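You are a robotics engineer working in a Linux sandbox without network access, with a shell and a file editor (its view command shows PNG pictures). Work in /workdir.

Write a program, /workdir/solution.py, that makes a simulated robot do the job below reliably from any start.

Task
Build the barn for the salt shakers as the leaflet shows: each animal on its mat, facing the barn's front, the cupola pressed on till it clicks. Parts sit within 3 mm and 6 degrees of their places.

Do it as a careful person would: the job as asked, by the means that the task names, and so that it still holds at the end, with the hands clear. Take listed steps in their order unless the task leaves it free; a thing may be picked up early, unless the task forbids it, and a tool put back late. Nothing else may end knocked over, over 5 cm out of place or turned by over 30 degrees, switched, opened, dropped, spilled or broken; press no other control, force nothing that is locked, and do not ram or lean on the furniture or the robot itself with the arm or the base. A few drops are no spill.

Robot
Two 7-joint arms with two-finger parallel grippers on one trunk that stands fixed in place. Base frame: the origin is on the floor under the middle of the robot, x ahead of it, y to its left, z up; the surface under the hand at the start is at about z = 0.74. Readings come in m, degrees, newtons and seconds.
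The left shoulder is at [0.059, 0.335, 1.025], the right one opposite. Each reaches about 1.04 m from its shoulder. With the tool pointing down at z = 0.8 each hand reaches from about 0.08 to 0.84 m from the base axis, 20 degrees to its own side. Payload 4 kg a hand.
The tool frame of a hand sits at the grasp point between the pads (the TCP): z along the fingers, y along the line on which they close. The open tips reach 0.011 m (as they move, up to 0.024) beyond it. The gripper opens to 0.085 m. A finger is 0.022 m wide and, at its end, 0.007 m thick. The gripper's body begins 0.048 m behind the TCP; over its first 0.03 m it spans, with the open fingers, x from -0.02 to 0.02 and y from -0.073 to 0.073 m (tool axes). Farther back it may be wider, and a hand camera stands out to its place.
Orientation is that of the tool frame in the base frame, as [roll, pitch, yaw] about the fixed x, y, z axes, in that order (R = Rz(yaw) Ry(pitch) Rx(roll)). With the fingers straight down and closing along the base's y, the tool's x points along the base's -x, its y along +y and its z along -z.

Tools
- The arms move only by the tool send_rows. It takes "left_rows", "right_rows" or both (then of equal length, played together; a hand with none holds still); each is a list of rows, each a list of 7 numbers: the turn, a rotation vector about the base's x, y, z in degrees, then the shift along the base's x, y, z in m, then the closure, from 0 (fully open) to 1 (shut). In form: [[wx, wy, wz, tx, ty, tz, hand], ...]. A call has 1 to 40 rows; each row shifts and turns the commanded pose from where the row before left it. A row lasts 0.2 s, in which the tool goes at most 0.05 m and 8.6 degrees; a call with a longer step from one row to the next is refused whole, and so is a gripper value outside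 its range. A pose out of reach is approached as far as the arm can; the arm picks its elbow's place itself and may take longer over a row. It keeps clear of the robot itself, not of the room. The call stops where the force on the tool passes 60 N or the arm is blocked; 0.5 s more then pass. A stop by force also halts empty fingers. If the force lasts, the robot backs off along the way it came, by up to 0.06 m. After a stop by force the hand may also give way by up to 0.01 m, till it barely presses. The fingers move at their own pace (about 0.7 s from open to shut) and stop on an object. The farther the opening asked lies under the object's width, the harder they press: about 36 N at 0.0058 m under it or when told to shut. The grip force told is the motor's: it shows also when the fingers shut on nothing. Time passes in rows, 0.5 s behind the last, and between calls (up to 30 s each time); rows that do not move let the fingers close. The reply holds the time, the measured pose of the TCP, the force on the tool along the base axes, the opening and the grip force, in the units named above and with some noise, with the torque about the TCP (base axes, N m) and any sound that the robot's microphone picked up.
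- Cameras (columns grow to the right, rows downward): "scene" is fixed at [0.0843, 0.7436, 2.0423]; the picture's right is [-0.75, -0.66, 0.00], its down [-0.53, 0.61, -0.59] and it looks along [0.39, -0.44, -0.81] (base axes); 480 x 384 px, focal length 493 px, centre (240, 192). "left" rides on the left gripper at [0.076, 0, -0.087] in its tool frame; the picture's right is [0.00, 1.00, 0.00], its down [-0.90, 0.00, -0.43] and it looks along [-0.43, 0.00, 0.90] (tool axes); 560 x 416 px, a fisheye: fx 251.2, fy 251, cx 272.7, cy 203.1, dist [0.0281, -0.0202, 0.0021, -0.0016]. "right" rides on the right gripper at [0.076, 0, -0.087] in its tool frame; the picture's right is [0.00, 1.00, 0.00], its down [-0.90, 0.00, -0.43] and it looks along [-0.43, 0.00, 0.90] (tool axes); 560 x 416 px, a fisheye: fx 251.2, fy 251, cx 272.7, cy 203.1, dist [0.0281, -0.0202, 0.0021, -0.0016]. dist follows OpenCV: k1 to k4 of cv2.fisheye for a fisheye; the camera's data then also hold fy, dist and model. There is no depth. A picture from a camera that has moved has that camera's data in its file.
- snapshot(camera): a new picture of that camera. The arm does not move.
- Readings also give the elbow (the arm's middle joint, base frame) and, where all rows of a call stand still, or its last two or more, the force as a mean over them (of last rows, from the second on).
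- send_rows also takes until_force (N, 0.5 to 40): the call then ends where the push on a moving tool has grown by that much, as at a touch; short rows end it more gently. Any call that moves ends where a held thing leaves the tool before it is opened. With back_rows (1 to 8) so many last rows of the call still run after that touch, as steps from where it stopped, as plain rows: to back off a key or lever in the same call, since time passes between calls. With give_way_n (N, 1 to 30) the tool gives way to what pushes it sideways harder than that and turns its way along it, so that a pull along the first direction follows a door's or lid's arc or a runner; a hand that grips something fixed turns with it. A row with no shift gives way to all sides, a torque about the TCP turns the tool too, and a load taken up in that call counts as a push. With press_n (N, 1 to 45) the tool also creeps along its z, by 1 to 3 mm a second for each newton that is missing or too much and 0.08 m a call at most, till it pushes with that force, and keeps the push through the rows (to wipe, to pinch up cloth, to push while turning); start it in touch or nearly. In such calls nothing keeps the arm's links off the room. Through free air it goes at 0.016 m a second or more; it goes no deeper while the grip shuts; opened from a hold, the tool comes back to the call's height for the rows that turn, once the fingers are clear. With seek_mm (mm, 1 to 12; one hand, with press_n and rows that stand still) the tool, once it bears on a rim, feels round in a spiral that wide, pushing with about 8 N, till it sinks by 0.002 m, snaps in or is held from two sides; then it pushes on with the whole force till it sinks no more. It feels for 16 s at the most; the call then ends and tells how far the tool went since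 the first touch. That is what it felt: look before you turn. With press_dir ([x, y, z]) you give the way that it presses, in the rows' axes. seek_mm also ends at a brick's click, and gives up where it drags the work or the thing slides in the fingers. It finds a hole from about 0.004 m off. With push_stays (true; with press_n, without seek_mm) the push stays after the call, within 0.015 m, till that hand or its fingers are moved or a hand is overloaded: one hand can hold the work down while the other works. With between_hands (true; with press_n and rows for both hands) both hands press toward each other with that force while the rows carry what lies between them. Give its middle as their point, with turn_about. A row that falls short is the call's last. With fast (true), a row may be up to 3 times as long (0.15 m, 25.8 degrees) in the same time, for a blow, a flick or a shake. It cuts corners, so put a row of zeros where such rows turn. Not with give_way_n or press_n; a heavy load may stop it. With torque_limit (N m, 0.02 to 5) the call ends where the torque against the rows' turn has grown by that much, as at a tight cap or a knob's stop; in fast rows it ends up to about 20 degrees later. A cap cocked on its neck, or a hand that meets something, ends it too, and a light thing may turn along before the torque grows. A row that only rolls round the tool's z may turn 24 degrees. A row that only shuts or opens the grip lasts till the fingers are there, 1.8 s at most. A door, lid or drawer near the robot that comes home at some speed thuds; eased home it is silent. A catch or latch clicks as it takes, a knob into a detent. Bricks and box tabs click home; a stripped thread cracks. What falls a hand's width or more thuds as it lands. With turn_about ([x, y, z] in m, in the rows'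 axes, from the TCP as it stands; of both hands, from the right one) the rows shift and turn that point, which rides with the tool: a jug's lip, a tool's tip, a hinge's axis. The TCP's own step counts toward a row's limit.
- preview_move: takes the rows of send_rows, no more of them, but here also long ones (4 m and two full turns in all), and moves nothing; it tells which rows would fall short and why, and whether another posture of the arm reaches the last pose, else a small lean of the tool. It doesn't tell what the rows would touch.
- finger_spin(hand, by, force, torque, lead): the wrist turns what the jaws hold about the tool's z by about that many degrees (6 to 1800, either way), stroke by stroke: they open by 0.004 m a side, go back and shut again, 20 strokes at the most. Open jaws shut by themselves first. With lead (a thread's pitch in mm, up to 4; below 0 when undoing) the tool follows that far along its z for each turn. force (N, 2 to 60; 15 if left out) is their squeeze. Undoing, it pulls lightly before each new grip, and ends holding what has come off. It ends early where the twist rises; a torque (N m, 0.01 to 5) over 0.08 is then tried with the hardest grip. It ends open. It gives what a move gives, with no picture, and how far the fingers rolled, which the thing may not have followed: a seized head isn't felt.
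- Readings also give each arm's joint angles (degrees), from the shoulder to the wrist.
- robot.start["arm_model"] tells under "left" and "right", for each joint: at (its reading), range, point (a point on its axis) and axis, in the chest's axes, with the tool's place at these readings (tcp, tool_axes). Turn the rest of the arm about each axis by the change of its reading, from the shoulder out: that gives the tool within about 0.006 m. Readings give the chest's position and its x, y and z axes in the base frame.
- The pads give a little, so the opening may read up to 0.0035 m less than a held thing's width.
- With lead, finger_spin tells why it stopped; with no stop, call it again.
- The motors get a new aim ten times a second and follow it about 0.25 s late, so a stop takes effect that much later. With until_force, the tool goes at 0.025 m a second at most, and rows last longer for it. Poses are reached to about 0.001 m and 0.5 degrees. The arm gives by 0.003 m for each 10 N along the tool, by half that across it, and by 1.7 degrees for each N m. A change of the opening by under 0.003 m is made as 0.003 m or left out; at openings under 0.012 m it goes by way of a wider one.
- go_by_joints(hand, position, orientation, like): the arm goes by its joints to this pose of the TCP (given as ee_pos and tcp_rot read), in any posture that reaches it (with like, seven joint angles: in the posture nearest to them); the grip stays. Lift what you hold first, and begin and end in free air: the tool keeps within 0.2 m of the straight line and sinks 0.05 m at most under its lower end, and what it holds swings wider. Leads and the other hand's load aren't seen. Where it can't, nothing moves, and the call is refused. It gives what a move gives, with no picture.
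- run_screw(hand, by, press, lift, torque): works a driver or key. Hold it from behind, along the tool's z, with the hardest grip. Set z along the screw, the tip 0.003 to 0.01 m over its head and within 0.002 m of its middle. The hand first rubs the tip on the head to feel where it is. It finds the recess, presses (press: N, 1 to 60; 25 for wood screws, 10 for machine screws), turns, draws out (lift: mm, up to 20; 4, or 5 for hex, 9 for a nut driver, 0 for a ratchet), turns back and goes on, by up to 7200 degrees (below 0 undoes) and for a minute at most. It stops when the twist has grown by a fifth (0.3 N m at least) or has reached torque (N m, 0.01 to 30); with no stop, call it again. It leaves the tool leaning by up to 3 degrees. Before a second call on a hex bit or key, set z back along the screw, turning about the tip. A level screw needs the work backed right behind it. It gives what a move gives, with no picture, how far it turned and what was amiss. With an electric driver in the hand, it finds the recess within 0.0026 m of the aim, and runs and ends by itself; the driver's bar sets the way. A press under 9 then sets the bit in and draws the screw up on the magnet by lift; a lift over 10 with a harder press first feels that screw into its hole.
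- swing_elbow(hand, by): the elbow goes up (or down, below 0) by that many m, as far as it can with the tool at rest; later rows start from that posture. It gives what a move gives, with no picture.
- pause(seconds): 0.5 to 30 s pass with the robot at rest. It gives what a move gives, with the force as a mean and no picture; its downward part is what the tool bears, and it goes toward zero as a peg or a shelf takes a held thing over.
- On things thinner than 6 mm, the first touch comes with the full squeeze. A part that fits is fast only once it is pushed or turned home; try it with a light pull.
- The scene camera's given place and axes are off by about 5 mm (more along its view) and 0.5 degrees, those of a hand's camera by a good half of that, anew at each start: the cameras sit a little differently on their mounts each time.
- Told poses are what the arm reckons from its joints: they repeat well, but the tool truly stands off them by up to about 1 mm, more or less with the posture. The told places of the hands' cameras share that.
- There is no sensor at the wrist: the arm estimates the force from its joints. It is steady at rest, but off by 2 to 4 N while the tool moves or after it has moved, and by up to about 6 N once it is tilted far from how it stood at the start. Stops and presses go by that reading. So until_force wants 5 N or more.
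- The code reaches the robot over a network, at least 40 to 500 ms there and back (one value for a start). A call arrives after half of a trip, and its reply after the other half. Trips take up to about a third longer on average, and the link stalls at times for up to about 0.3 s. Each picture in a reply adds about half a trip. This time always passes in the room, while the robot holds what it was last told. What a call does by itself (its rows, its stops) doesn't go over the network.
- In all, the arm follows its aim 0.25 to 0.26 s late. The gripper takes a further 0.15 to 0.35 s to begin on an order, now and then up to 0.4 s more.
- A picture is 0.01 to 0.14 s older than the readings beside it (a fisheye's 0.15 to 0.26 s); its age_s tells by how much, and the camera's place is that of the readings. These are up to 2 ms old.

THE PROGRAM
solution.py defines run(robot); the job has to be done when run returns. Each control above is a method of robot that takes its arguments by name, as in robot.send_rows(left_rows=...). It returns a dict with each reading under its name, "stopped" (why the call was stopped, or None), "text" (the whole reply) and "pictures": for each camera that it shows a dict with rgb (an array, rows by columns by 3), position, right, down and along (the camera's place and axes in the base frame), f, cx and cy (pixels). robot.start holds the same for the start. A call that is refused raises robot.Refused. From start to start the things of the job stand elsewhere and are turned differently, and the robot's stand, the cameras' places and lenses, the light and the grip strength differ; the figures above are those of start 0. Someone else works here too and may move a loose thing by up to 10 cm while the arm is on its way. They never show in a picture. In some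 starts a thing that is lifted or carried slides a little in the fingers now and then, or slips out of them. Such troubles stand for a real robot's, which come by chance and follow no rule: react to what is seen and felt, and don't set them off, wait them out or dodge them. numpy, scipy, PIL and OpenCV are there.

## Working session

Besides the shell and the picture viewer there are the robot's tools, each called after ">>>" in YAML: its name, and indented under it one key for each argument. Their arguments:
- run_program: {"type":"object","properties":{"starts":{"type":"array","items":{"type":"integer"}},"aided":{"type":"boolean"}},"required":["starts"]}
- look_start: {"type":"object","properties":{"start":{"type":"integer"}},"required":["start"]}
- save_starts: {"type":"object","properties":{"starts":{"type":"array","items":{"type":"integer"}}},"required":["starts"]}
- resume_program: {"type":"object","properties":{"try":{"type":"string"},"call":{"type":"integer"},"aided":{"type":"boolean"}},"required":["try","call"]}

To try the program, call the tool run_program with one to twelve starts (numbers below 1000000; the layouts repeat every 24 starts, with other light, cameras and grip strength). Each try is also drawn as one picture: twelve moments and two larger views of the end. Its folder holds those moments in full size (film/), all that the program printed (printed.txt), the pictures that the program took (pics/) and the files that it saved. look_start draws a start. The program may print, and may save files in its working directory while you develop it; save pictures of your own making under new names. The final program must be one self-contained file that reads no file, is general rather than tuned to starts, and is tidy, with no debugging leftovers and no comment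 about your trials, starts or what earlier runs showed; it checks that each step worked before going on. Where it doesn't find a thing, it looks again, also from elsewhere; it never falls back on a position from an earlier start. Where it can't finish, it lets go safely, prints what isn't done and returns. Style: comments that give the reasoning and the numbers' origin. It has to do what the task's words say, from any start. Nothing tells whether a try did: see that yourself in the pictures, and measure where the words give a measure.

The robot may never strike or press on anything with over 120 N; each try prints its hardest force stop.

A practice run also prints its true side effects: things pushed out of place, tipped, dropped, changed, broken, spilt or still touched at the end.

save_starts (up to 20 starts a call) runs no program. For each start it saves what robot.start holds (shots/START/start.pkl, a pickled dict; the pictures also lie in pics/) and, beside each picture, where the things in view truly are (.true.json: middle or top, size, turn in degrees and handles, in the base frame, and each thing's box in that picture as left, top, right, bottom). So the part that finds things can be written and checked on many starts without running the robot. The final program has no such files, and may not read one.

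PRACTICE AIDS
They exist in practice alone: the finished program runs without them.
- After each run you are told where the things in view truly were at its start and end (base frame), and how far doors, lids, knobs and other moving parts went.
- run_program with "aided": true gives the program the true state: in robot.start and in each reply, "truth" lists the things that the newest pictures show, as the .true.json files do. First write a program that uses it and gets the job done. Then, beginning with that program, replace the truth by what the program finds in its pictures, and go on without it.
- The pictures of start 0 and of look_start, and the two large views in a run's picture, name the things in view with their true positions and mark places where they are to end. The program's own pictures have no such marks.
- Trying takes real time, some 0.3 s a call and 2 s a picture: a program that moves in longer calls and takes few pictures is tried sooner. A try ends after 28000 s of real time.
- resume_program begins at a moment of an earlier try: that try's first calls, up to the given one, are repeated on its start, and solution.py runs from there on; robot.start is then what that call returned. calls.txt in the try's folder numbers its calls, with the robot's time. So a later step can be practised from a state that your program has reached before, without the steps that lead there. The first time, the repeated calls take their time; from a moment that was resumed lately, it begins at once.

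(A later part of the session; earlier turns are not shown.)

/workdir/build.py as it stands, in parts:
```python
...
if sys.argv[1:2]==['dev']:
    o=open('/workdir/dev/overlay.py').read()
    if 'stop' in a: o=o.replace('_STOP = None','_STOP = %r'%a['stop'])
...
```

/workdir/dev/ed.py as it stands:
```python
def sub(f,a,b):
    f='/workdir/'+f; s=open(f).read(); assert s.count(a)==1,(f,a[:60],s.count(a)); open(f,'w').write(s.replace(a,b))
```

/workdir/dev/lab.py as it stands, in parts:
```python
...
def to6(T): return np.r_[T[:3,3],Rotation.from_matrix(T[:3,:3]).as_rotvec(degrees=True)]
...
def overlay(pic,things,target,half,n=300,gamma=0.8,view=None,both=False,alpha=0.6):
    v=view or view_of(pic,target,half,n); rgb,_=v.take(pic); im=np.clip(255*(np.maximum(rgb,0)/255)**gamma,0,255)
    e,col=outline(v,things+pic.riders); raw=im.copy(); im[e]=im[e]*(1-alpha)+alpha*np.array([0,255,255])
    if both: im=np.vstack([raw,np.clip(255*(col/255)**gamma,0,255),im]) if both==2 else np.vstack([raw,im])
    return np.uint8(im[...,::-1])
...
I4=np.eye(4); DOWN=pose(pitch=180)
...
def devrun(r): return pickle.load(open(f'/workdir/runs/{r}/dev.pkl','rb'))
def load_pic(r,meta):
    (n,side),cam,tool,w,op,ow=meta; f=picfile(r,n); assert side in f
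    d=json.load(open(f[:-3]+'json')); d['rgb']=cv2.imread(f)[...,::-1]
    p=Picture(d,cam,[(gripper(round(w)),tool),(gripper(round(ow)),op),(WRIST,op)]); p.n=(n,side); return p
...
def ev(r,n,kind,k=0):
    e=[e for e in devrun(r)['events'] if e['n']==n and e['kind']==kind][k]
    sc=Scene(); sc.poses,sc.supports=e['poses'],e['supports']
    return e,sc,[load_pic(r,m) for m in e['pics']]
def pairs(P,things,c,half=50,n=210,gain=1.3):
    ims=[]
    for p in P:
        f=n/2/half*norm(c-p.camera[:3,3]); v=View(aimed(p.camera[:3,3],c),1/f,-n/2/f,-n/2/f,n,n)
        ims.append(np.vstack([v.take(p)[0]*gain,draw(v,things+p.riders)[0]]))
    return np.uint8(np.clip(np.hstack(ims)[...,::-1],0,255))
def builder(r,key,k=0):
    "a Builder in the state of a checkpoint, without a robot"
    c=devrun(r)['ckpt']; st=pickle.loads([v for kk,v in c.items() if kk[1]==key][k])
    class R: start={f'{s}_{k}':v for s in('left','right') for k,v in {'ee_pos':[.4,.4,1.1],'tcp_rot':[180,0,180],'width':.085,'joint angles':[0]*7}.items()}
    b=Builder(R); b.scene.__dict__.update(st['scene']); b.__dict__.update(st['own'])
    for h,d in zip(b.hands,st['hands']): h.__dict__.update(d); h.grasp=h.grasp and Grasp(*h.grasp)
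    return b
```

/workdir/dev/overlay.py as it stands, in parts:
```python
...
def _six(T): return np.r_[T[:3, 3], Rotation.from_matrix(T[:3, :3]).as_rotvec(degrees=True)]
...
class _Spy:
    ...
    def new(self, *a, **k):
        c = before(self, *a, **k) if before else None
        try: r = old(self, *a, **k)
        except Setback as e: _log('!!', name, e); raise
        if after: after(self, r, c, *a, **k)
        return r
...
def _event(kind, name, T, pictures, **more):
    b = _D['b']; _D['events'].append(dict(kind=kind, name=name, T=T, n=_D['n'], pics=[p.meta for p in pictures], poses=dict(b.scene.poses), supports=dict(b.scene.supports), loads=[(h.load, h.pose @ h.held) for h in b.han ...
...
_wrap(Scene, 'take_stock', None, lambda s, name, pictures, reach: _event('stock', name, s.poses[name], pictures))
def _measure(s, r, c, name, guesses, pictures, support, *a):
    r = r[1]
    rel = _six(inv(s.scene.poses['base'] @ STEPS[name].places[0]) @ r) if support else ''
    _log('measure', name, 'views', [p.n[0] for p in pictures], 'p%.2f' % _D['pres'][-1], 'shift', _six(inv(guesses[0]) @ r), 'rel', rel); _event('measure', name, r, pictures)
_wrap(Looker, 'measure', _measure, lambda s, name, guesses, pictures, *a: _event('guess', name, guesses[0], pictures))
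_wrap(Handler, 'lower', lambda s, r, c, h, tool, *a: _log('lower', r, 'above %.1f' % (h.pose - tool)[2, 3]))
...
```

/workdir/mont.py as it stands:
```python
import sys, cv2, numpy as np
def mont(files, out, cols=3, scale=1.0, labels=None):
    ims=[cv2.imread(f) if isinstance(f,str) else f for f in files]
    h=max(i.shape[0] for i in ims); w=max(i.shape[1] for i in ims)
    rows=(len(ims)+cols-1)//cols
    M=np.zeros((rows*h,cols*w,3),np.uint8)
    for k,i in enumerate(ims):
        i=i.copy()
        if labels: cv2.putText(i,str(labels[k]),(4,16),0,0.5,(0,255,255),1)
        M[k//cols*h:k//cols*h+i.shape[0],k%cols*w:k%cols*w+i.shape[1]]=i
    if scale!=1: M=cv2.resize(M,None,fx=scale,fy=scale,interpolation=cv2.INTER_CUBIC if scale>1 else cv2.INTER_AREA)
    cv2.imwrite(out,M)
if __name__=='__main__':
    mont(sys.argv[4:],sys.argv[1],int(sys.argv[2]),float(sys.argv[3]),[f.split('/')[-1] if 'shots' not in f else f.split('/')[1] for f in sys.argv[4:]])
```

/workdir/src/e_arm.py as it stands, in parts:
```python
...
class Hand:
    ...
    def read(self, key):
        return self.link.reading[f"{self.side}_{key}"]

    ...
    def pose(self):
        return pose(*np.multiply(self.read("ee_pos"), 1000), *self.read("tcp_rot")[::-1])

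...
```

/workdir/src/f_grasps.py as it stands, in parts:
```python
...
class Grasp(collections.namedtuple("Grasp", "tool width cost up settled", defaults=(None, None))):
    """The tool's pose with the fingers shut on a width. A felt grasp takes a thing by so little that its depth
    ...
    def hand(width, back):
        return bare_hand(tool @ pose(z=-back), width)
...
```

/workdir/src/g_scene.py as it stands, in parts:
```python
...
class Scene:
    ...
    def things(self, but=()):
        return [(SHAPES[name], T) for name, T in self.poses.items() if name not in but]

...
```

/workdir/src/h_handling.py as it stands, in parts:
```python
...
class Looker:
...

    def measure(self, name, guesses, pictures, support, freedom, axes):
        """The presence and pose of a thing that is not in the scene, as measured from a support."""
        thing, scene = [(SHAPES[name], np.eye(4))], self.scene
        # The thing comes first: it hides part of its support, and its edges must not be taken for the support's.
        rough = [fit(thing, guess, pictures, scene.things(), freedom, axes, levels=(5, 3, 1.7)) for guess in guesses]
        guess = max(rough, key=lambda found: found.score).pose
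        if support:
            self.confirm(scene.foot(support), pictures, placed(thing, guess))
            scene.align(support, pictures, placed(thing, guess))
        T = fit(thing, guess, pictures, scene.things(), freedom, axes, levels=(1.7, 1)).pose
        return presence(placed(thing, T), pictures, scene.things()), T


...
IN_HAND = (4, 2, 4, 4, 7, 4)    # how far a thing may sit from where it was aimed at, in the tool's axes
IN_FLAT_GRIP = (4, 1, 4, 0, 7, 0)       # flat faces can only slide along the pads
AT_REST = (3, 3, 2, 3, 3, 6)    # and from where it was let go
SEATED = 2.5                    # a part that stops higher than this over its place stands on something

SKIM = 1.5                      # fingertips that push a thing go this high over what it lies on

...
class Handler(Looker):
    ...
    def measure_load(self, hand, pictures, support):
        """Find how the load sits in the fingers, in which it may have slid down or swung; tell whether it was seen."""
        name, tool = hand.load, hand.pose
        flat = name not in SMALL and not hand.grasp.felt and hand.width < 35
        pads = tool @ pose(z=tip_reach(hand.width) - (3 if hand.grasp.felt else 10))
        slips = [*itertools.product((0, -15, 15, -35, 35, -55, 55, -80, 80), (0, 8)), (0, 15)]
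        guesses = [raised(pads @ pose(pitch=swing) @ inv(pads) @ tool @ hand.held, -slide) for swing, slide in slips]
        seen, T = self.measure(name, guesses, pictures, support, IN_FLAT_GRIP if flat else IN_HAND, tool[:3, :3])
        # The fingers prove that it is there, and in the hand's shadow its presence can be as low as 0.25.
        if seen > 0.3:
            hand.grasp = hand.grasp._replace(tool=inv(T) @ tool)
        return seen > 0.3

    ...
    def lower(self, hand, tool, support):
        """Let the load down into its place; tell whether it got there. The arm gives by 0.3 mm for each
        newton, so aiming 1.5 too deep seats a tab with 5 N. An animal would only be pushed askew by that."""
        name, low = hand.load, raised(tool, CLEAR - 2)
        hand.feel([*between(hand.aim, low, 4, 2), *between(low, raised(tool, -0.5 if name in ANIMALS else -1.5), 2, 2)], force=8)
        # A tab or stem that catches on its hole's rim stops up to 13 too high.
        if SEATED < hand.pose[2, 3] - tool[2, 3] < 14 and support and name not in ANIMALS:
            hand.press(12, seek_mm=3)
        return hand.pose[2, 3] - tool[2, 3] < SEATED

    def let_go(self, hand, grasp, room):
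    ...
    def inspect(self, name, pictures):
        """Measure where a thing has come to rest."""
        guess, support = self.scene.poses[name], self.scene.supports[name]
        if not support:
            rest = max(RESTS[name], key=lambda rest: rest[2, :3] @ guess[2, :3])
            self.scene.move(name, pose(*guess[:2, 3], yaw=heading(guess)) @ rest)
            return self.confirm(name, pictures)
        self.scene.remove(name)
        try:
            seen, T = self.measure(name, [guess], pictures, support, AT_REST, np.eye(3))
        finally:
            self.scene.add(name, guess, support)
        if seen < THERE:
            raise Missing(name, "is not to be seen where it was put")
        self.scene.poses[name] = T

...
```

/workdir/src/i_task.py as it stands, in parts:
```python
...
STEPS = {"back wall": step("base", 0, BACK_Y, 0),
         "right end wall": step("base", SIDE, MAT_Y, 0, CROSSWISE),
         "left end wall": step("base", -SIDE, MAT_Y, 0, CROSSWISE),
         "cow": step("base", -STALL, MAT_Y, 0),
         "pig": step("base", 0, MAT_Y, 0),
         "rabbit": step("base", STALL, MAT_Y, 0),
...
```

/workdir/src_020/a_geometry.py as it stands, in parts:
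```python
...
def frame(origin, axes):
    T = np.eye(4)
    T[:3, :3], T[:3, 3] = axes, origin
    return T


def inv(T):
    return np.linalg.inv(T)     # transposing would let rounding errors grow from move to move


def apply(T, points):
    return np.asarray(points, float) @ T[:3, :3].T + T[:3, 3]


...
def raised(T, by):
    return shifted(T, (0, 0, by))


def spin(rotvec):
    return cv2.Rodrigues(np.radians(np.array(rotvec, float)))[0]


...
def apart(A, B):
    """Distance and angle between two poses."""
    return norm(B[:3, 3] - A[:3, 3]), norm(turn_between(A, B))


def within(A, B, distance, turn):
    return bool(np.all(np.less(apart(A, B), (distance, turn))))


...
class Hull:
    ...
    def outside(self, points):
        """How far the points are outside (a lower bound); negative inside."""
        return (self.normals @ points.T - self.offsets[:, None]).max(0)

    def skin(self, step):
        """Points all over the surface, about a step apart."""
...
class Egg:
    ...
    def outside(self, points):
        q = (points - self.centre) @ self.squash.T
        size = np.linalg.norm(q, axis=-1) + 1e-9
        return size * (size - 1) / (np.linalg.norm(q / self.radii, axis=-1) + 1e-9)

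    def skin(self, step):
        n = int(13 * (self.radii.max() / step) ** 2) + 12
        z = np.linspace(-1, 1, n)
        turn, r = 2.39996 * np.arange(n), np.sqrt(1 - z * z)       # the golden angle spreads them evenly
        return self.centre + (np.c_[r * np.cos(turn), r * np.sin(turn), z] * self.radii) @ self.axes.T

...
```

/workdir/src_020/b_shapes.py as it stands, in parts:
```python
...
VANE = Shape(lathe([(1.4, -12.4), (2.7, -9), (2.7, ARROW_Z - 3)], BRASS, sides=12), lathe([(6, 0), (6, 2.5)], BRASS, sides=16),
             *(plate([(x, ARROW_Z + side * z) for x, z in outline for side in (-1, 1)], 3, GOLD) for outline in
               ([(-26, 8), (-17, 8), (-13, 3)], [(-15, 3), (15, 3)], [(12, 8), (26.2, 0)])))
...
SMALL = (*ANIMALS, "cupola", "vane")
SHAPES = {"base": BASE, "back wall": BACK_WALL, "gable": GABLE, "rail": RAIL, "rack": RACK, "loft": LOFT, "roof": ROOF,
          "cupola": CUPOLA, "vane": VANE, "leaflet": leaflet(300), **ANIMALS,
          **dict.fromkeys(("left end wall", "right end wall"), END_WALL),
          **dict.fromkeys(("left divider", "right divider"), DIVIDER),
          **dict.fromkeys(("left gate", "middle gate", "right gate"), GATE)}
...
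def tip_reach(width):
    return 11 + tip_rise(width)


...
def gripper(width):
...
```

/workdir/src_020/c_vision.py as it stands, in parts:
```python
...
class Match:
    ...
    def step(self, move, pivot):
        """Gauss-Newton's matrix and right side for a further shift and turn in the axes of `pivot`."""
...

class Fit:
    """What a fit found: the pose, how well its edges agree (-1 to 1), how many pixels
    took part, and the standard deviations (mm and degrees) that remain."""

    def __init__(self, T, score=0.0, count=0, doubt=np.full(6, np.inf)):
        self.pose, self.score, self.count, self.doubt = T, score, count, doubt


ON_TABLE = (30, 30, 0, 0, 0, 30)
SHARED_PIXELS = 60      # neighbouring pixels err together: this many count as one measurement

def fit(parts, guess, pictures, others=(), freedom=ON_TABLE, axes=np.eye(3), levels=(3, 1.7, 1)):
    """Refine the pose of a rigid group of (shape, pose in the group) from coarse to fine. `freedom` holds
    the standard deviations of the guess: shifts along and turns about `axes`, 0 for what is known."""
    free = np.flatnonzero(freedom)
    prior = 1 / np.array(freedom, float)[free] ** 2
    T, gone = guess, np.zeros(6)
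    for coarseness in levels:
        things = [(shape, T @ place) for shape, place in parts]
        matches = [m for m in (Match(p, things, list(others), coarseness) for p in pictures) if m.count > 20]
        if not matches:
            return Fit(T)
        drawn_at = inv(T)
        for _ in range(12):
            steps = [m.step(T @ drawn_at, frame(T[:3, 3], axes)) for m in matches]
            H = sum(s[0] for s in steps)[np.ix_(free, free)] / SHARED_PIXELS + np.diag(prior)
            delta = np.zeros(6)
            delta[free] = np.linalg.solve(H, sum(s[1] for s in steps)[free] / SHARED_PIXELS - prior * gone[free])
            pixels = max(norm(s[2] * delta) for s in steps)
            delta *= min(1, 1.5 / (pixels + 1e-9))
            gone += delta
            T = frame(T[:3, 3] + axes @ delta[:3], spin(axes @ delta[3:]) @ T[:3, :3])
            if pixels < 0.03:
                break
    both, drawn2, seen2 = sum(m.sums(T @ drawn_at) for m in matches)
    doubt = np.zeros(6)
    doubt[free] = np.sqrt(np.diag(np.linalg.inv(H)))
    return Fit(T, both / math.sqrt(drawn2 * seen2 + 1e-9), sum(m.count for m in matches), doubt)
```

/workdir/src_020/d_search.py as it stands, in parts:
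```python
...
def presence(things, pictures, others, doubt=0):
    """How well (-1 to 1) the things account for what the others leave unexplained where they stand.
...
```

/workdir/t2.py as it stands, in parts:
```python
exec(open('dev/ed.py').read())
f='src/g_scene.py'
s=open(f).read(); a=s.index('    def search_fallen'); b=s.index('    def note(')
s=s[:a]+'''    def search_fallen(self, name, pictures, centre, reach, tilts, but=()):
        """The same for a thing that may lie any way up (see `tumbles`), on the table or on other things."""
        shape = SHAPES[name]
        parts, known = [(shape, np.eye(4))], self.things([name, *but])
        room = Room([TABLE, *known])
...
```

View /workdir/v/a.png

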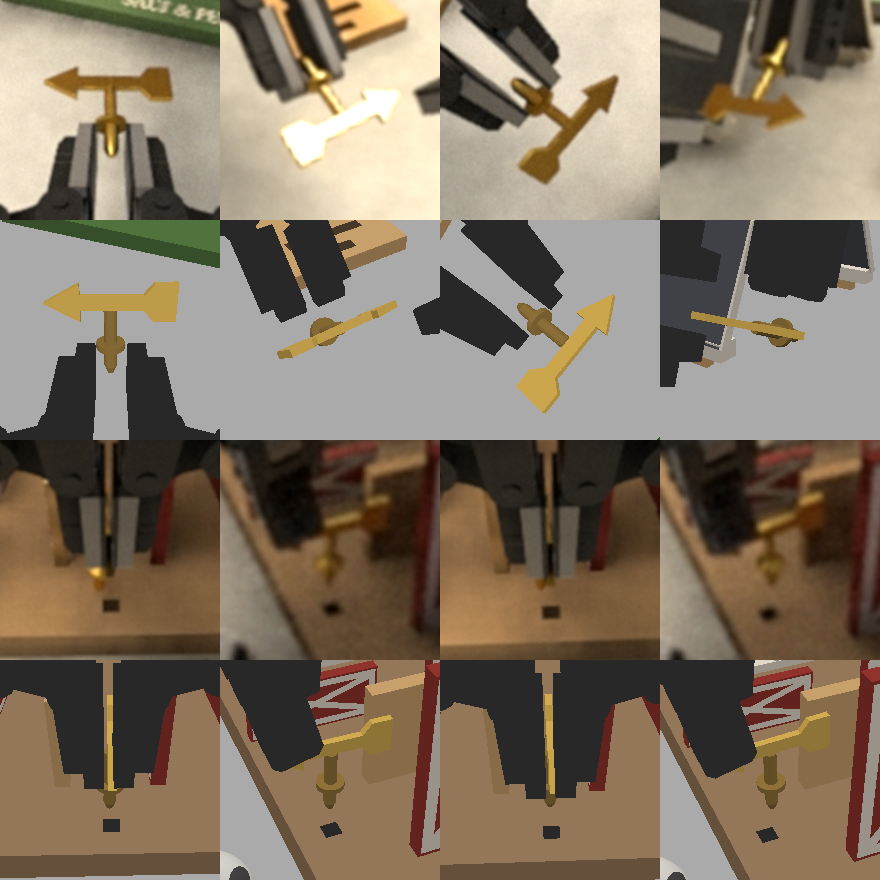

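```bash
cd /workdir && cat > t.py <<'EOF'
exec(open('dev/lab.py').read())
import random
cases=[]
for r in ['021_start%d'%s for s in (45,60,53,44,33,35)]+['020_start45','020_start44','020_start53','020_start51','019_start4','019_start33']:
    E=devrun(r)['events']
    for i,e in enumerate(E):
        if e['kind']=='guess' and e['loads'] and not (i and E[i-1]['kind']=='measure' and E[i-1]['n']==e['n']):
            res=[x for x in E[i:] if x['kind']=='measure' and x['n']==e['n']]
            if res: cases.append((r,e,res[-1]['T']))
# how far are the pads from accepted loads?
G=collections.defaultdict(list)
for r,e,old in cases:
    tool,w=e['pics'][0][2],e['pics'][0][3]
    g=max(pad.outside(apply(inv(tool)@old,SHAPES[e['name']].skin(2.5))).min() for pad in gripper(round(w)).solids[:2]); G[e['name']].append(round(float(g),1))
for k,v in G.items(): print(k,sorted(v)[-6:])
for r,e,old in cases:
    if e['name']!='vane' or '45' not in r: continue
    name=e['name']; P=[load_pic(r,m) for m in e['pics']]; sc=Scene(); sc.poses,sc.supports=e['poses'],e['supports']
    tool,w=e['pics'][0][2],e['pics'][0][3]; T0=e['T']; thing=[(VANE,I4)]
    pads=tool@pose(z=tip_reach(w)-(3 if w>8 else 10))
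    S=[(a,s) for a in (0,-15,15,-35,35,-55,55,-80,80) for s in (0,8)]+[(0,15)]
    f=[fit(thing,raised(pads@pose(pitch=a)@inv(pads)@T0,-s),P,sc.things(),IN_HAND,tool[:3,:3],levels=(5,3,1.7)) for a,s in S]
    gap=[max(pad.outside(apply(inv(tool)@x.pose,VANE.skin(2.5))).min() for pad in gripper(round(w)).solids[:2]) for x in f]
    print(r,e['n'],[(S[i],'%.2f g%.0f r%.0f'%(f[i].score,gap[i],to6(inv(T0)@f[i].pose)[3])) for i in np.argsort([-x.score for x in f])[:6]])
EOF
python t.py
```

```text
vane [1.2, 1.4, 4.7, 4.8, 9.4, 9.8]
base [-2.7, -2.6, -2.5, -2.5, -2.3, -2.3]
back wall [0.0, 0.1, 0.2, 0.2, 0.3, 0.3]
right end wall [0.1, 0.2, 0.2, 0.3, 0.3, 0.4]
left end wall [0.0, 0.2, 0.3, 0.4, 0.5, 0.5]
cow [-0.5, -0.3, -0.3, 1.7, 1.8, 2.3]
pig [-0.3, -0.2, -0.2, -0.1, 0.1, 0.1]
rabbit [1.3, 1.3, 1.3, 1.4, 2.0, 2.1]
right divider [0.2, 0.2, 0.3, 0.6, 0.6, 1.1]
left divider [0.2, 0.2, 0.3, 0.4, 0.4, 0.8]
right gate [0.2, 0.4, 0.5, 0.6, 0.7, 0.7]
middle gate [0.1, 0.1, 0.1, 0.2, 0.2, 0.4]
left gate [0.1, 0.1, 0.1, 0.2, 0.2, 0.3]
loft [0.1, 0.2, 0.2, 0.2, 0.5, 0.8]
gable [0.0, 0.1, 0.2, 0.2, 0.4, 0.5]
hen [0.1, 0.2, 0.2, 0.3, 0.4, 0.5]
owl [0.0, 0.1, 0.1, 0.4, 0.5, 0.6]
rail [0.1, 0.1, 0.1, 0.1, 0.3, 0.3]
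roof [0.1, 0.1, 0.1, 0.2, 0.2, 0.3]
cupola [-1.5, -1.5, -1.4, -0.7, 0.1, 0.3]
021_start45 57 [((0, 15), '0.58 g3 r3'), ((-55, 8), '0.55 g4 r55'), ((-55, 0), '0.54 g1 r57'), ((0, 8), '0.53 g1 r2'), ((-15, 8), '0.52 g1 r16'), ((0, 0), '0.51 g0 r-2')]
021_start45 63 [((0, 8), '0.65 g9 r-2'), ((0, 0), '0.64 g7 r4'), ((-15, 0), '0.63 g6 r13'), ((15, 8), '0.61 g11 r-12'), ((-15, 8), '0.54 g10 r15'), ((-35, 8), '0.53 g10 r35')]
021_start45 76 [((0, 8), '0.55 g1 r0'), ((0, 15), '0.51 g2 r0'), ((0, 0), '0.46 g2 r-1'), ((15, 0), '0.41 g1 r-0'), ((-15, 8), '0.35 g2 r-0'), ((15, 8), '0.35 g1 r0')]
021_start45 79 [((0, 0), '0.59 g1 r-0'), ((0, 15), '0.45 g8 r0'), ((35, 8), '0.45 g1 r0'), ((0, 8), '0.42 g1 r0'), ((55, 8), '0.37 g1 r0'), ((15, 0), '0.37 g1 r0')]
021_start45 86 [((0, 0), '0.53 g1 r0'), ((35, 8), '0.47 g2 r-0'), ((0, 15), '0.46 g8 r0'), ((55, 8), '0.42 g2 r-0'), ((-15, 8), '0.41 g1 r0'), ((0, 8), '0.39 g1 r0')]
021_start45 93 [((0, 0), '0.66 g1 r0'), ((-15, 8), '0.52 g1 r0'), ((-80, 8), '0.50 g1 r0'), ((35, 8), '0.47 g1 r-1'), ((0, 15), '0.47 g7 r0'), ((55, 8), '0.44 g2 r-1')]
020_start45 485 [((-55, 0), '0.85 g1 r51'), ((-35, 0), '0.84 g1 r42'), ((-35, 8), '0.81 g1 r34'), ((-15, 8), '0.76 g2 r20'), ((0, 15), '0.72 g4 r5'), ((-55, 8), '0.68 g1 r49')]
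020_start45 496 [((0, 8), '0.56 g9 r-0'), ((0, 15), '0.52 g13 r-0'), ((-35, 0), '0.52 g3 r34'), ((15, 8), '0.51 g9 r-15'), ((-15, 0), '0.48 g4 r16'), ((-15, 8), '0.48 g8 r13')]
020_start45 526 [((0, 0), '0.51 g0 r0'), ((-15, 8), '0.38 g1 r-14'), ((35, 0), '0.29 g1 r35'), ((15, 0), '0.25 g0 r14'), ((55, 0), '0.25 g1 r55'), ((-35, 0), '0.19 g0 r-35')]
020_start45 572 [((0, 0), '0.62 g0 r-2'), ((-15, 0), '0.44 g0 r-10'), ((-15, 8), '0.38 g-1 r-15'), ((35, 8), '0.33 g1 r38'), ((55, 8), '0.32 g1 r55'), ((15, 0), '0.31 g0 r11')]
```

```bash
cd /workdir && cat > t.py <<'EOF'
exec(open('dev/ed.py').read())
sub('src/c_vision.py','''def fit(parts, guess, pictures, others=(), freedom=ON_TABLE, axes=np.eye(3), levels=(3, 1.7, 1)):
    """Refine the pose of a rigid group of (shape, pose in the group) from coarse to fine. `freedom` holds
    the standard deviations of the guess: shifts along and turns about `axes`, 0 for what is known."""
''','''def fit(parts, guess, pictures, others=(), freedom=ON_TABLE, pivot=None, levels=(3, 1.7, 1)):
    """Refine the pose of a rigid group of (shape, pose in the group) from coarse to fine. `freedom` holds the standard
    deviations of the guess, 0 for what is known: shifts along and turns about the axes of a pivot, by default level ones."""
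''')
sub('src/c_vision.py','''    T, gone = guess, np.zeros(6)
''','''    T, gone, pivot = guess, np.zeros(6), pose(*guess[:3, 3]) if pivot is None else pivot
''')
sub('src/c_vision.py','m.step(T @ drawn_at, frame(T[:3, 3], axes))','m.step(T @ drawn_at, pivot)')
sub('src/c_vision.py','''            T = frame(T[:3, 3] + axes @ delta[:3], spin(axes @ delta[3:]) @ T[:3, :3])
''','''            T, pivot = pivot @ frame(delta[:3], spin(delta[3:])) @ inv(pivot) @ T, pivot @ pose(*delta[:3])
''')
sub('src/c_vision.py','''    doubt = np.zeros(6)
    doubt[free] = np.sqrt(np.diag(np.linalg.inv(H)))
    return Fit(T, both / math.sqrt(drawn2 * seen2 + 1e-9), sum(m.count for m in matches), doubt)
''','''    return Fit(T, both / math.sqrt(drawn2 * seen2 + 1e-9))
''')
sub('src/c_vision.py','''class Fit:
    """What a fit found: the pose, how well its edges agree (-1 to 1), how many pixels
    took part, and the standard deviations (mm and degrees) that remain."""

    def __init__(self, T, score=0.0, count=0, doubt=np.full(6, np.inf)):
        self.pose, self.score, self.count, self.doubt = T, score, count, doubt


''','''Fit = collections.namedtuple("Fit", "pose score")      # the score, from -1 to 1, tells how well the edges agree

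''')
sub('src/c_vision.py','return Fit(T)\n','return Fit(T, 0)\n')
EOF
python t.py; grep -n "\.doubt\b\|\.count\b" src/*.py | cut -c1-120; cat > t.py <<'EOF'
exec(open('dev/lab.py').read())
cases=[]
for r in ['021_start%d'%s for s in (45,60,53,44,33,35,4,50)]+['020_start%d'%s for s in (45,44,53,51,46,47,48,54,58,65)]+['019_start4','019_start33']:
    E=devrun(r)['events']; first=True
    for i,e in enumerate(E):
        if e['kind']=='guess' and e['name']=='vane' and e['loads'] and e['pics'][0][3]>8 and not (i and E[i-1]['kind']=='measure' and E[i-1]['n']==e['n']):
            res=[x for x in E[i:] if x['kind']=='measure' and x['n']==e['n']]
            if (r[:3]+r[-2:],e['n']) in (('02145',63),('02045',496)): e['T']=e['pics'][0][2]@inv(cases[-1][1]['pics'][0][2])@cases[-1][1]['T']
            if res: cases.append((r,e,res[-1]['T']))
for r,e,old in cases:
    name=e['name']; P=[load_pic(r,m) for m in e['pics']]; sc=Scene(); sc.poses,sc.supports=e['poses'],e['supports']
    tool,w=e['pics'][0][2],e['pics'][0][3]; T0=e['T']; thing=[(VANE,I4)]
    pads=frame(T0[:3,3],tool[:3,:3]) if w<20 else tool@pose(z=tip_reach(w)-3)
    if r==cases[0][0]: print(apply(inv(tool@pose(z=tip_reach(w))),T0[:3,3]))
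    S=range(-90,91,15)
    f=[fit(thing,pads@pose(pitch=a)@inv(pads)@T0,P,sc.things(),(1.5,1,1.5,3,8,3),pads,levels=(5,3,1.7)) for a in S]
    o=np.argsort([-x.score for x in f]); k=[]
    for i in o:
        if not any(within(f[i].pose,f[j].pose,3,12) for j in k): k.append(i)
    print(r[1:3],r[-2:],e['n'],'w%.0f'%w,['%.2f r%.0f d%.1f'%(f[i].score,to6(inv(T0)@f[i].pose)[3],apart(T0,f[i].pose)[0]) for i in k[:4]])
EOF
python t.py
```

```text
src/c_vision.py:157:        self.count = 0
src/c_vision.py:176:        self.count = len(rows)
src/c_vision.py:177:        if self.count == 0:
src/c_vision.py:191:        return np.dstack(seen).reshape(-1, 6)[:self.count], local
src/c_vision.py:205:        motion = np.concatenate([np.broadcast_to(axes, (self.count, 3, 3)),
src/c_vision.py:232:        matches = [m for m in (Match(p, things, list(others), coarseness) for p in pictures) if m.co
src/h_handling.py:191:            lined = (shifted(tool, -back * unit(shift)) for back in itertools.count(0, 2))
[ 6.62 -0.52 -5.87]
21 45 57 w12 ['0.48 r2 d0.9', '0.48 r37 d0.6', '0.46 r50 d1.2', '0.46 r-10 d1.5']
[ 6.62 -0.52 -5.87]
21 45 63 w12 ['0.72 r62 d3.1', '0.46 r-10 d1.3', '0.44 r14 d0.3', '0.41 r33 d0.5']
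21 60 60 w12 ['0.66 r-3 d0.7', '0.34 r43 d0.4', '0.32 r27 d0.5', '0.24 r59 d0.2']
21 60 67 w12 ['0.67 r-0 d0.1', '0.38 r43 d0.2', '0.36 r75 d0.2', '0.36 r87 d0.6']
21 53 39 w12 ['0.75 r1 d0.5', '0.31 r-29 d0.3', '0.28 r-45 d0.3', '0.26 r-60 d0.3']
21 44 55 w12 ['0.53 r0 d0.5', '0.32 r59 d0.3', '0.31 r74 d0.2', '0.25 r-60 d0.1']
21 33 57 w52 ['0.45 r1 d0.6', '0.27 r27 d5.8', '0.20 r-23 d6.1', '0.15 r60 d12.6']
21 35 38 w12 ['0.68 r-2 d0.8', '0.46 r28 d0.6', '0.46 r43 d0.4', '0.25 r-59 d0.1']
21 t4 59 w12 ['0.70 r-2 d1.1', '0.50 r31 d0.8', '0.49 r13 d0.9', '0.45 r52 d1.4']
21 50 38 w12 ['0.76 r-1 d0.2', '0.31 r31 d0.5', '0.31 r-46 d0.5', '0.28 r-29 d0.3']
20 45 485 w12 ['0.84 r51 d1.5', '0.60 r3 d1.0', '0.52 r19 d1.5', '0.44 r67 d0.8']
20 45 496 w12 ['0.60 r75 d0.9', '0.35 r-18 d0.8', '0.25 r-92 d0.4', '0.23 r48 d0.6']
20 45 526 w12 ['0.50 r0 d0.6', '0.25 r75 d0.3', '0.25 r31 d0.3', '0.24 r46 d0.3']
20 45 572 w12 ['0.62 r-2 d0.3', '0.31 r27 d0.6', '0.30 r75 d0.1', '0.30 r60 d0.4']
20 44 39 w12 ['0.79 r2 d0.9', '0.49 r-60 d0.4', '0.42 r-29 d0.4', '0.41 r28 d0.2']
20 53 558 w12 ['0.68 r40 d1.8', '0.51 r21 d1.4', '0.45 r7 d1.5', '0.27 r-93 d0.3']
20 51 58 w12 ['0.69 r7 d1.0', '0.65 r-5 d0.8', '0.59 r26 d1.5', '0.56 r44 d0.5']
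20 51 540 w12 ['0.66 r-2 d0.4', '0.47 r30 d1.0', '0.45 r45 d0.2', '0.41 r-88 d0.2']
20 46 434 w12 ['0.68 r1 d0.7', '0.51 r56 d0.6', '0.48 r32 d1.4', '0.45 r-92 d0.2']
20 47 75 w12 ['0.87 r11 d0.1', '0.80 r-7 d0.7', '0.80 r28 d1.7', '0.20 r-77 d0.2']
20 47 552 w12 ['0.55 r-1 d0.3', '0.41 r29 d0.1', '0.40 r41 d0.4', '0.38 r12 d0.3']
20 48 61 w12 ['0.73 r0 d0.8', '0.60 r21 d1.3', '0.47 r43 d0.9', '0.42 r59 d0.3']
20 48 523 w12 ['0.59 r-1 d0.7', '0.23 r12 d0.5', '0.19 r30 d0.4', '0.18 r45 d0.3']
20 54 39 w12 ['0.75 r-0 d0.9', '0.61 r-14 d1.6', '0.60 r24 d1.0', '0.54 r39 d0.9']
20 54 555 w12 ['0.52 r1 d0.2', '0.29 r-61 d0.2', '0.29 r-30 d0.4', '0.29 r-45 d0.3']
20 58 493 w12 ['0.40 r1 d0.2', '0.18 r-29 d0.1', '0.17 r-60 d0.1', '0.17 r-45 d0.1']
20 65 488 w12 ['0.63 r6 d0.5', '0.50 r43 d0.4', '0.45 r29 d0.8', '0.40 r-90 d0.2']
19 t4 96 w12 ['0.65 r1 d0.7', '0.59 r62 d0.8', '0.50 r46 d0.9', '0.47 r28 d0.8']
19 t4 688 w12 ['0.78 r-1 d0.4', '0.35 r-91 d0.4', '0.35 r-61 d0.4', '0.35 r-28 d0.9']
```

```bash
cd /workdir && cat > t.py <<'EOF'
exec(open('dev/ed.py').read())
sub('src/h_handling.py','''    def measure(self, name, guesses, pictures, support, freedom, axes):
        """The presence and pose of a thing that is not in the scene, as measured from a support."""
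        thing, scene = [(SHAPES[name], np.eye(4))], self.scene
        # The thing comes first: it hides part of its support, and its edges must not be taken for the support's.
        rough = [fit(thing, guess, pictures, scene.things(), freedom, axes, levels=(5, 3, 1.7)) for guess in guesses]
        guess = max(rough, key=lambda found: found.score).pose
''','''    def measure(self, name, guesses, pictures, support, freedom, pivot=None, possible=lambda T: True):
        """The presence and pose of a thing that is not in the scene, as measured from a support."""
        thing, scene = [(SHAPES[name], np.eye(4))], self.scene
        # The thing comes first: it hides part of its support, and its edges must not be taken for the support's.
        rough = [fit(thing, guess, pictures, scene.things(), freedom, pivot, levels=(5, 3, 1.7)) for guess in guesses]
        guess = max(rough, key=lambda found: (possible(found.pose), found.score)).pose
''')
sub('src/h_handling.py','scene.things(), freedom, axes, levels=(1.7, 1)).pose','scene.things(), freedom, pivot, levels=(1.7, 1)).pose')
sub('src/h_handling.py','''        name, tool = hand.load, hand.pose
        flat = name not in SMALL and not hand.grasp.felt and hand.width < 35
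        pads = tool @ pose(z=tip_reach(hand.width) - (3 if hand.grasp.felt else 10))
        slips = [*itertools.product((0, -15, 15, -35, 35, -55, 55, -80, 80), (0, 8)), (0, 15)]
        guesses = [raised(pads @ pose(pitch=swing) @ inv(pads) @ tool @ hand.held, -slide) for swing, slide in slips]
        seen, T = self.measure(name, guesses, pictures, support, IN_FLAT_GRIP if flat else IN_HAND, tool[:3, :3])
''','''        name, tool, skin = hand.load, hand.pose, SHAPES[hand.load].skin(2.5)

        def gaps(T):
            """How far each point of the load is from either pad."""
            return np.array([pad.outside(apply(inv(tool) @ T, skin)) for pad in gripper(round(hand.width)).solids[:2]])
        if hand.grasp.felt:     # held by so little, it could not slide and stay
            freedom, slips = IN_PINCH, [(swing, 0) for swing in range(-90, 91, 15)]
        else:
            freedom = IN_FLAT_GRIP if name not in SMALL and hand.width < 35 else IN_HAND
            slips = [(0, 15), *itertools.product((0, -15, 15, -35, 35, -55, 55, -80, 80), (0, 8))]
        touched = np.mean([skin[gap < gap.min() + 1].mean(0) for gap in gaps(tool @ hand.held)], axis=0)
        pivot = tool @ pose(*apply(hand.held, touched))
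        guesses = [raised(pivot @ pose(pitch=swing) @ inv(pivot) @ tool @ hand.held, -slide) for swing, slide in slips]
        seen, T = self.measure(name, guesses, pictures, support, freedom, pivot, lambda T: gaps(T).min(1).max() < 3)
''')
sub('src/h_handling.py','''AT_REST = (3''','''IN_PINCH = (1.5, 1, 1.5, 3, 8, 3)
AT_REST = (3''')
sub('src/h_handling.py','''            seen, T = self.measure(name, [guess], pictures, support, AT_REST, np.eye(3))
''','''            seen, T = self.measure(name, [guess, guess @ pose(yaw=180)] if name == "vane" else [guess], pictures, support, AT_REST)
''')
sub('src/h_handling.py','''        return hand.pose[2, 3] - tool[2, 3] < SEATED
''','''        return -4 < hand.pose[2, 3] - tool[2, 3] < SEATED      # deeper than that, it has given way in the fingers
''')
sub('src/h_handling.py','SKIM = 1.5     ','SKIM = 2       ')
sub('dev/overlay.py',"'shift', _six(inv(guesses[0]) @ r)","'shift', _six(inv(c) @ r)")
sub('dev/overlay.py',"lambda s, name, guesses, pictures, *a: _event('guess', name, guesses[0], pictures))","lambda s, name, guesses, pictures, *a: _guess(s, name, guesses, pictures))")
sub('dev/overlay.py',"def _measure(","""def _guess(s, name, guesses, pictures):
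    T = next((h.pose @ h.held for h in s.hands if h.load == name), guesses[0]); _event('guess', name, T, pictures); return T
def _measure(""")
EOF
python t.py; cat > t.py <<'EOF'
exec(open('dev/lab.py').read())
import random
# replay recorded load measurements through the new code; and the vane's two directions at rest
class H: pass
cases=[]
for r in ['020_start%d'%s for s in (45,44,53,51,46,47,48,54,58,65)]+['021_start45']:
    E=devrun(r)['events']
    for i,e in enumerate(E):
        if e['kind']=='guess' and not (i and E[i-1]['kind']=='measure' and E[i-1]['n']==e['n']):
            res=[x for x in E[i:] if x['kind']=='measure' and x['n']==e['n']]
            if res: cases.append((r,e,res[-1]['T']))
for r,e,old in cases:
    if e['name']=='vane' and not e['loads']:
        P=[load_pic(r,m) for m in e['pics']]; sc=Scene(); sc.poses,sc.supports=e['poses'],e['supports']
        print(r[-2:],['%.2f'%fit([(VANE,I4)],e['T']@pose(yaw=y),P,sc.things(),AT_REST,levels=(5,3,1.7)).score for y in (0,180)],end=' ')
print()
random.seed(2); C=[c for c in cases if c[1]['loads']]
big=[c for c in C if not within(c[1]['T'],c[2],3.5,5)]; C=big+random.sample(C,70); print(len(big))
out=[]
for r,e,old in C:
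    b=builder(r,'lay_base'); b.scene.poses,b.scene.supports=dict(e['poses']),e['supports']; P=[load_pic(r,m) for m in e['pics']]; name=e['name']
    h=H(); h.load=name; h.pose=e['pics'][0][2]; h.width=e['pics'][0][3]; h.held=inv(h.pose)@e['T']
    h.grasp=Grasp(inv(h.held),h.width,0,np.ones(3) if name=='base' or name=='vane' and h.width>8 else None)
    b.measure_load(h,P,STEPS[name].support if name in STEPS and within(e['poses']['base']@STEPS[name].places[0],e['T'],60,181) else None); new=h.pose@inv(h.grasp.tool)
    d=apart(old@pose(*SHAPES[name].middle),new@pose(*SHAPES[name].middle)); out.append(d)
    if d[0]>0.8 or d[1]>2: print(r[-2:],e['n'],name,'old shift %.1f %.1f'%apart(e['T'],old),'new vs old %.1f %.1f'%d,flush=True)
print(np.median(out,0))
EOF
timeout 570 python t.py
```

```text
53 ['0.84', '0.73'] 51 ['0.67', '0.52'] 46 ['0.85', '0.74'] 47 ['0.84', '0.75'] 48 ['0.75', '0.61'] 54 ['0.64', '0.53'] 58 ['0.72', '0.57'] 65 ['0.80', '0.70'] 45 ['0.47', '0.42'] 
23
45 485 vane old shift 17.4 4.9 new vs old 9.5 48.5
45 496 vane old shift 11.0 8.2 new vs old 11.0 8.2
45 526 vane old shift 2.4 6.5 new vs old 1.6 5.8
45 572 vane old shift 2.4 6.0 new vs old 1.6 3.6
53 212 cow old shift 9.2 7.5 new vs old 5.7 9.3
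53 342 middle gate old shift 10.1 3.2 new vs old 0.4 2.1
53 434 hen old shift 8.3 11.0 new vs old 3.7 12.0
53 558 vane old shift 2.8 32.9 new vs old 0.8 4.0
47 52 hen old shift 4.3 10.7 new vs old 0.4 3.6
54 441 hen old shift 6.3 7.8 new vs old 2.2 5.2
54 555 vane old shift 7.5 11.2 new vs old 6.9 12.3
58 365 hen old shift 7.2 7.4 new vs old 2.6 7.1
58 493 vane old shift 6.9 11.9 new vs old 6.2 11.9Traceback (most recent call last):
  File "/workdir/t.py", line 21, in <module>
    b=builder(r,'lay_base'); b.scene.poses,b.scene.supports=dict(e['poses']),e['supports']; P=[load_pic(r,m) for m in e['pics']]; name=e['name']
  File "<string>", line 196, in builder
IndexError: list index out of range
```

```bash
cd /workdir && for x in "53 212" "53 434" "54 441" "58 365" "54 555" "58 493"; do set -- $x; grep -v "   \. " runs/020_start$1/log.txt | awk -v n=$2 '$1>=n' | grep "measure\|GRIP\|lower" | head -4 | cut -c1-160; echo; done; cat > t.py <<'EOF'
exec(open('dev/lab.py').read())
class H: pass
ims=[]
for s,n in ((53,212),(53,434),(58,365),(54,555)):
    r='020_start%d'%s; e,sc,P=ev(r,n,'guess'); old=ev(r,n,'measure',-1)[0]['T']; name=e['name']
    b=builder(r,'vane'); b.scene.poses,b.scene.supports=dict(e['poses']),e['supports']
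    h=H(); h.load=name; h.pose=e['pics'][0][2]; h.width=e['pics'][0][3]; h.held=inv(h.pose)@e['T']
    h.grasp=Grasp(inv(h.held),h.width,0,np.ones(3) if name=='base' or name=='vane' and h.width>8 else None)
    b.measure_load(h,P,STEPS[name].support if name!='vane' else None); new=h.pose@inv(h.grasp.tool)
    print(s,n,'old',to6(inv(e['T'])@old),'new',to6(inv(e['T'])@new),[round(presence([(SHAPES[name],T)],P,sc.things()),2) for T in (old,new)])
    c=apply(old,SHAPES[name].middle)
    a,bb=(pairs(P,sc.things()+[(SHAPES[name],T)],c,48,150) for T in (old,new)); ims.append(np.vstack([a,bb[150:]]))
cv2.imwrite('v/a.png',np.hstack(ims))
EOF
python t.py
```

```text
 212  601.5 measure cow views [212, 211] p0.50 shift [-0.7  0.7 -0.7  0.2  1.2 -0.2] rel [-1.6 -0.5 24.5 -0.   1.3  0. ]
 212  601.5 measure cow views [212, 211] p0.48 shift [-29.8  -1.4   4.3  -0.4  30.8  10.3] rel [ 8.1 -0.7 23.5 -0.7 -7.1 -1.9]
 215  612.5 lower True above 0.0
 221  621.9 measure cow views [221, 220] p0.78 shift [-0.2 -0.4 -0.1  0.2  0.1 -1.3] rel [ 0.1 -0.9 -0.2 -0.1  0.3 -1.3]

 434 1210.5 measure hen views [434, 433] p0.44 shift [-0.4 -0.6 -0.4 -1.3 -0.4  1.4] rel [-0.6 -0.3 24.9 -1.1 -0.6  1.8]
 434 1210.5 measure hen views [434, 433] p0.38 shift [  0.1 -30.2  -4.2 -29.3  -0.4   2.2] rel [-0.   7.9 22.4 10.9 -1.3  2.4]
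 436 1220.4 lower True above -0.1
 442 1227.5 measure hen views [442, 441] p0.62 shift [ 0.1 -0.   0.1 -0.  -0.3  0.6] rel [-0.9  0.2  0.1  0.2 -0.1  1.1]

 441 1077.5 measure hen views [441, 440] p0.45 shift [-0.2  0.7 -0.1  0.8 -0.4  0.1] rel [ 0.3  0.9 26.2  0.6 -0.5 -0.1]
 441 1077.5 measure hen views [441, 440] p0.45 shift [  0.5 -31.4  -2.3 -32.3  -0.6   1.2] rel [ 0.9  6.2 24.5  7.5 -1.1  0.7]
 443 1085.7 lower True above -0.2
 448 1090.2 measure hen views [448, 447] p0.61 shift [ 0.  -0.8 -0.1  0.2 -0.2 -0.1] rel [ 0.4 -0.7 -0.2  0.5 -0.3 -0.1]

 365  930.0 measure hen views [365, 364] p0.47 shift [-0.2  0.6 -0.1  0.3 -0.7  0.1] rel [-0.1  1.3 26.1  0.2 -0.5 -0.4]
 365  930.0 measure hen views [365, 364] p0.42 shift [  0.2 -28.4  -0.1 -32.7  -1.1   0.8] rel [ 0.3  8.  27.8  7.2 -1.2 -0.2]
 367  938.3 lower True above -0.5
 372  943.1 measure hen views [372, 371] p0.63 shift [-0.1 -0.1  0.3  0.6 -0.1 -0.4] rel [-0.  -1.5 -0.2  0.5 -0.2 -0.8]

 555 1348.6 measure vane views [554, 555] p0.42 shift [-0.3  0.6 -0.5  2.1 -1.3 -0.8] rel 
 555 1348.6 measure vane views [554, 555] p0.35 shift [  2.9  -1.9 -10.8  29.   -1.7  -1.6] rel 
 555 1348.6 GRIP vane left tip [-16.    0.   15.4] w 3.0 lean 47 open 23 margin 8.0
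 567 1380.6 measure vane views [567, 566] p0.58 shift [ 0.8 -0.7  0.4 -0.  -0.5  0. ] rel [ 1.8 -0.6 26.6  0.4 -0.7  0.1]

 493 1284.7 measure vane views [492, 493] p0.29 shift [ 0.  -0.3  0.1  0.8 -2.3 -0.1] rel 
 493 1284.7 measure vane views [492, 493] p0.26 shift [  2.4  -2.2 -10.6  28.2  -0.5  -1.2] rel 
 493 1284.7 GRIP vane left tip [-16.    0.   15.4] w 3.0 lean 47 open 23 margin 8.0
 506 1320.2 measure vane views [506, 505] p0.71 shift [ 0.3  0.7 -0.8  0.  -0.4 -0. ] rel [ 0.8  0.3 26.9 -0.1 -0.7  0.6]

53 212 old [ 9.04  0.5  -1.7  -0.48 -7.21 -2.16] new [-1.61  1.03 -0.29  0.71  1.75  0.08] [np.float64(0.49), np.float64(0.5)]
53 434 old [ 0.08  7.72 -3.   10.73 -1.15  1.9 ] new [-0.81 -0.69 -0.37 -1.22  0.07  1.35] [np.float64(0.39), np.float64(0.44)]
58 365 old [ 0.18  7.03  1.64  7.32 -1.32  0.39] new [-0.33  0.59 -0.08  0.31 -0.51  0.05] [np.float64(0.43), np.float64(0.47)]
54 555 old [  2.9   -3.69  -5.91 -10.95  -2.14  -0.91] new [-0.3   0.29 -0.24  1.31 -0.95 -0.72] [np.float64(0.35), np.float64(0.43)]
```

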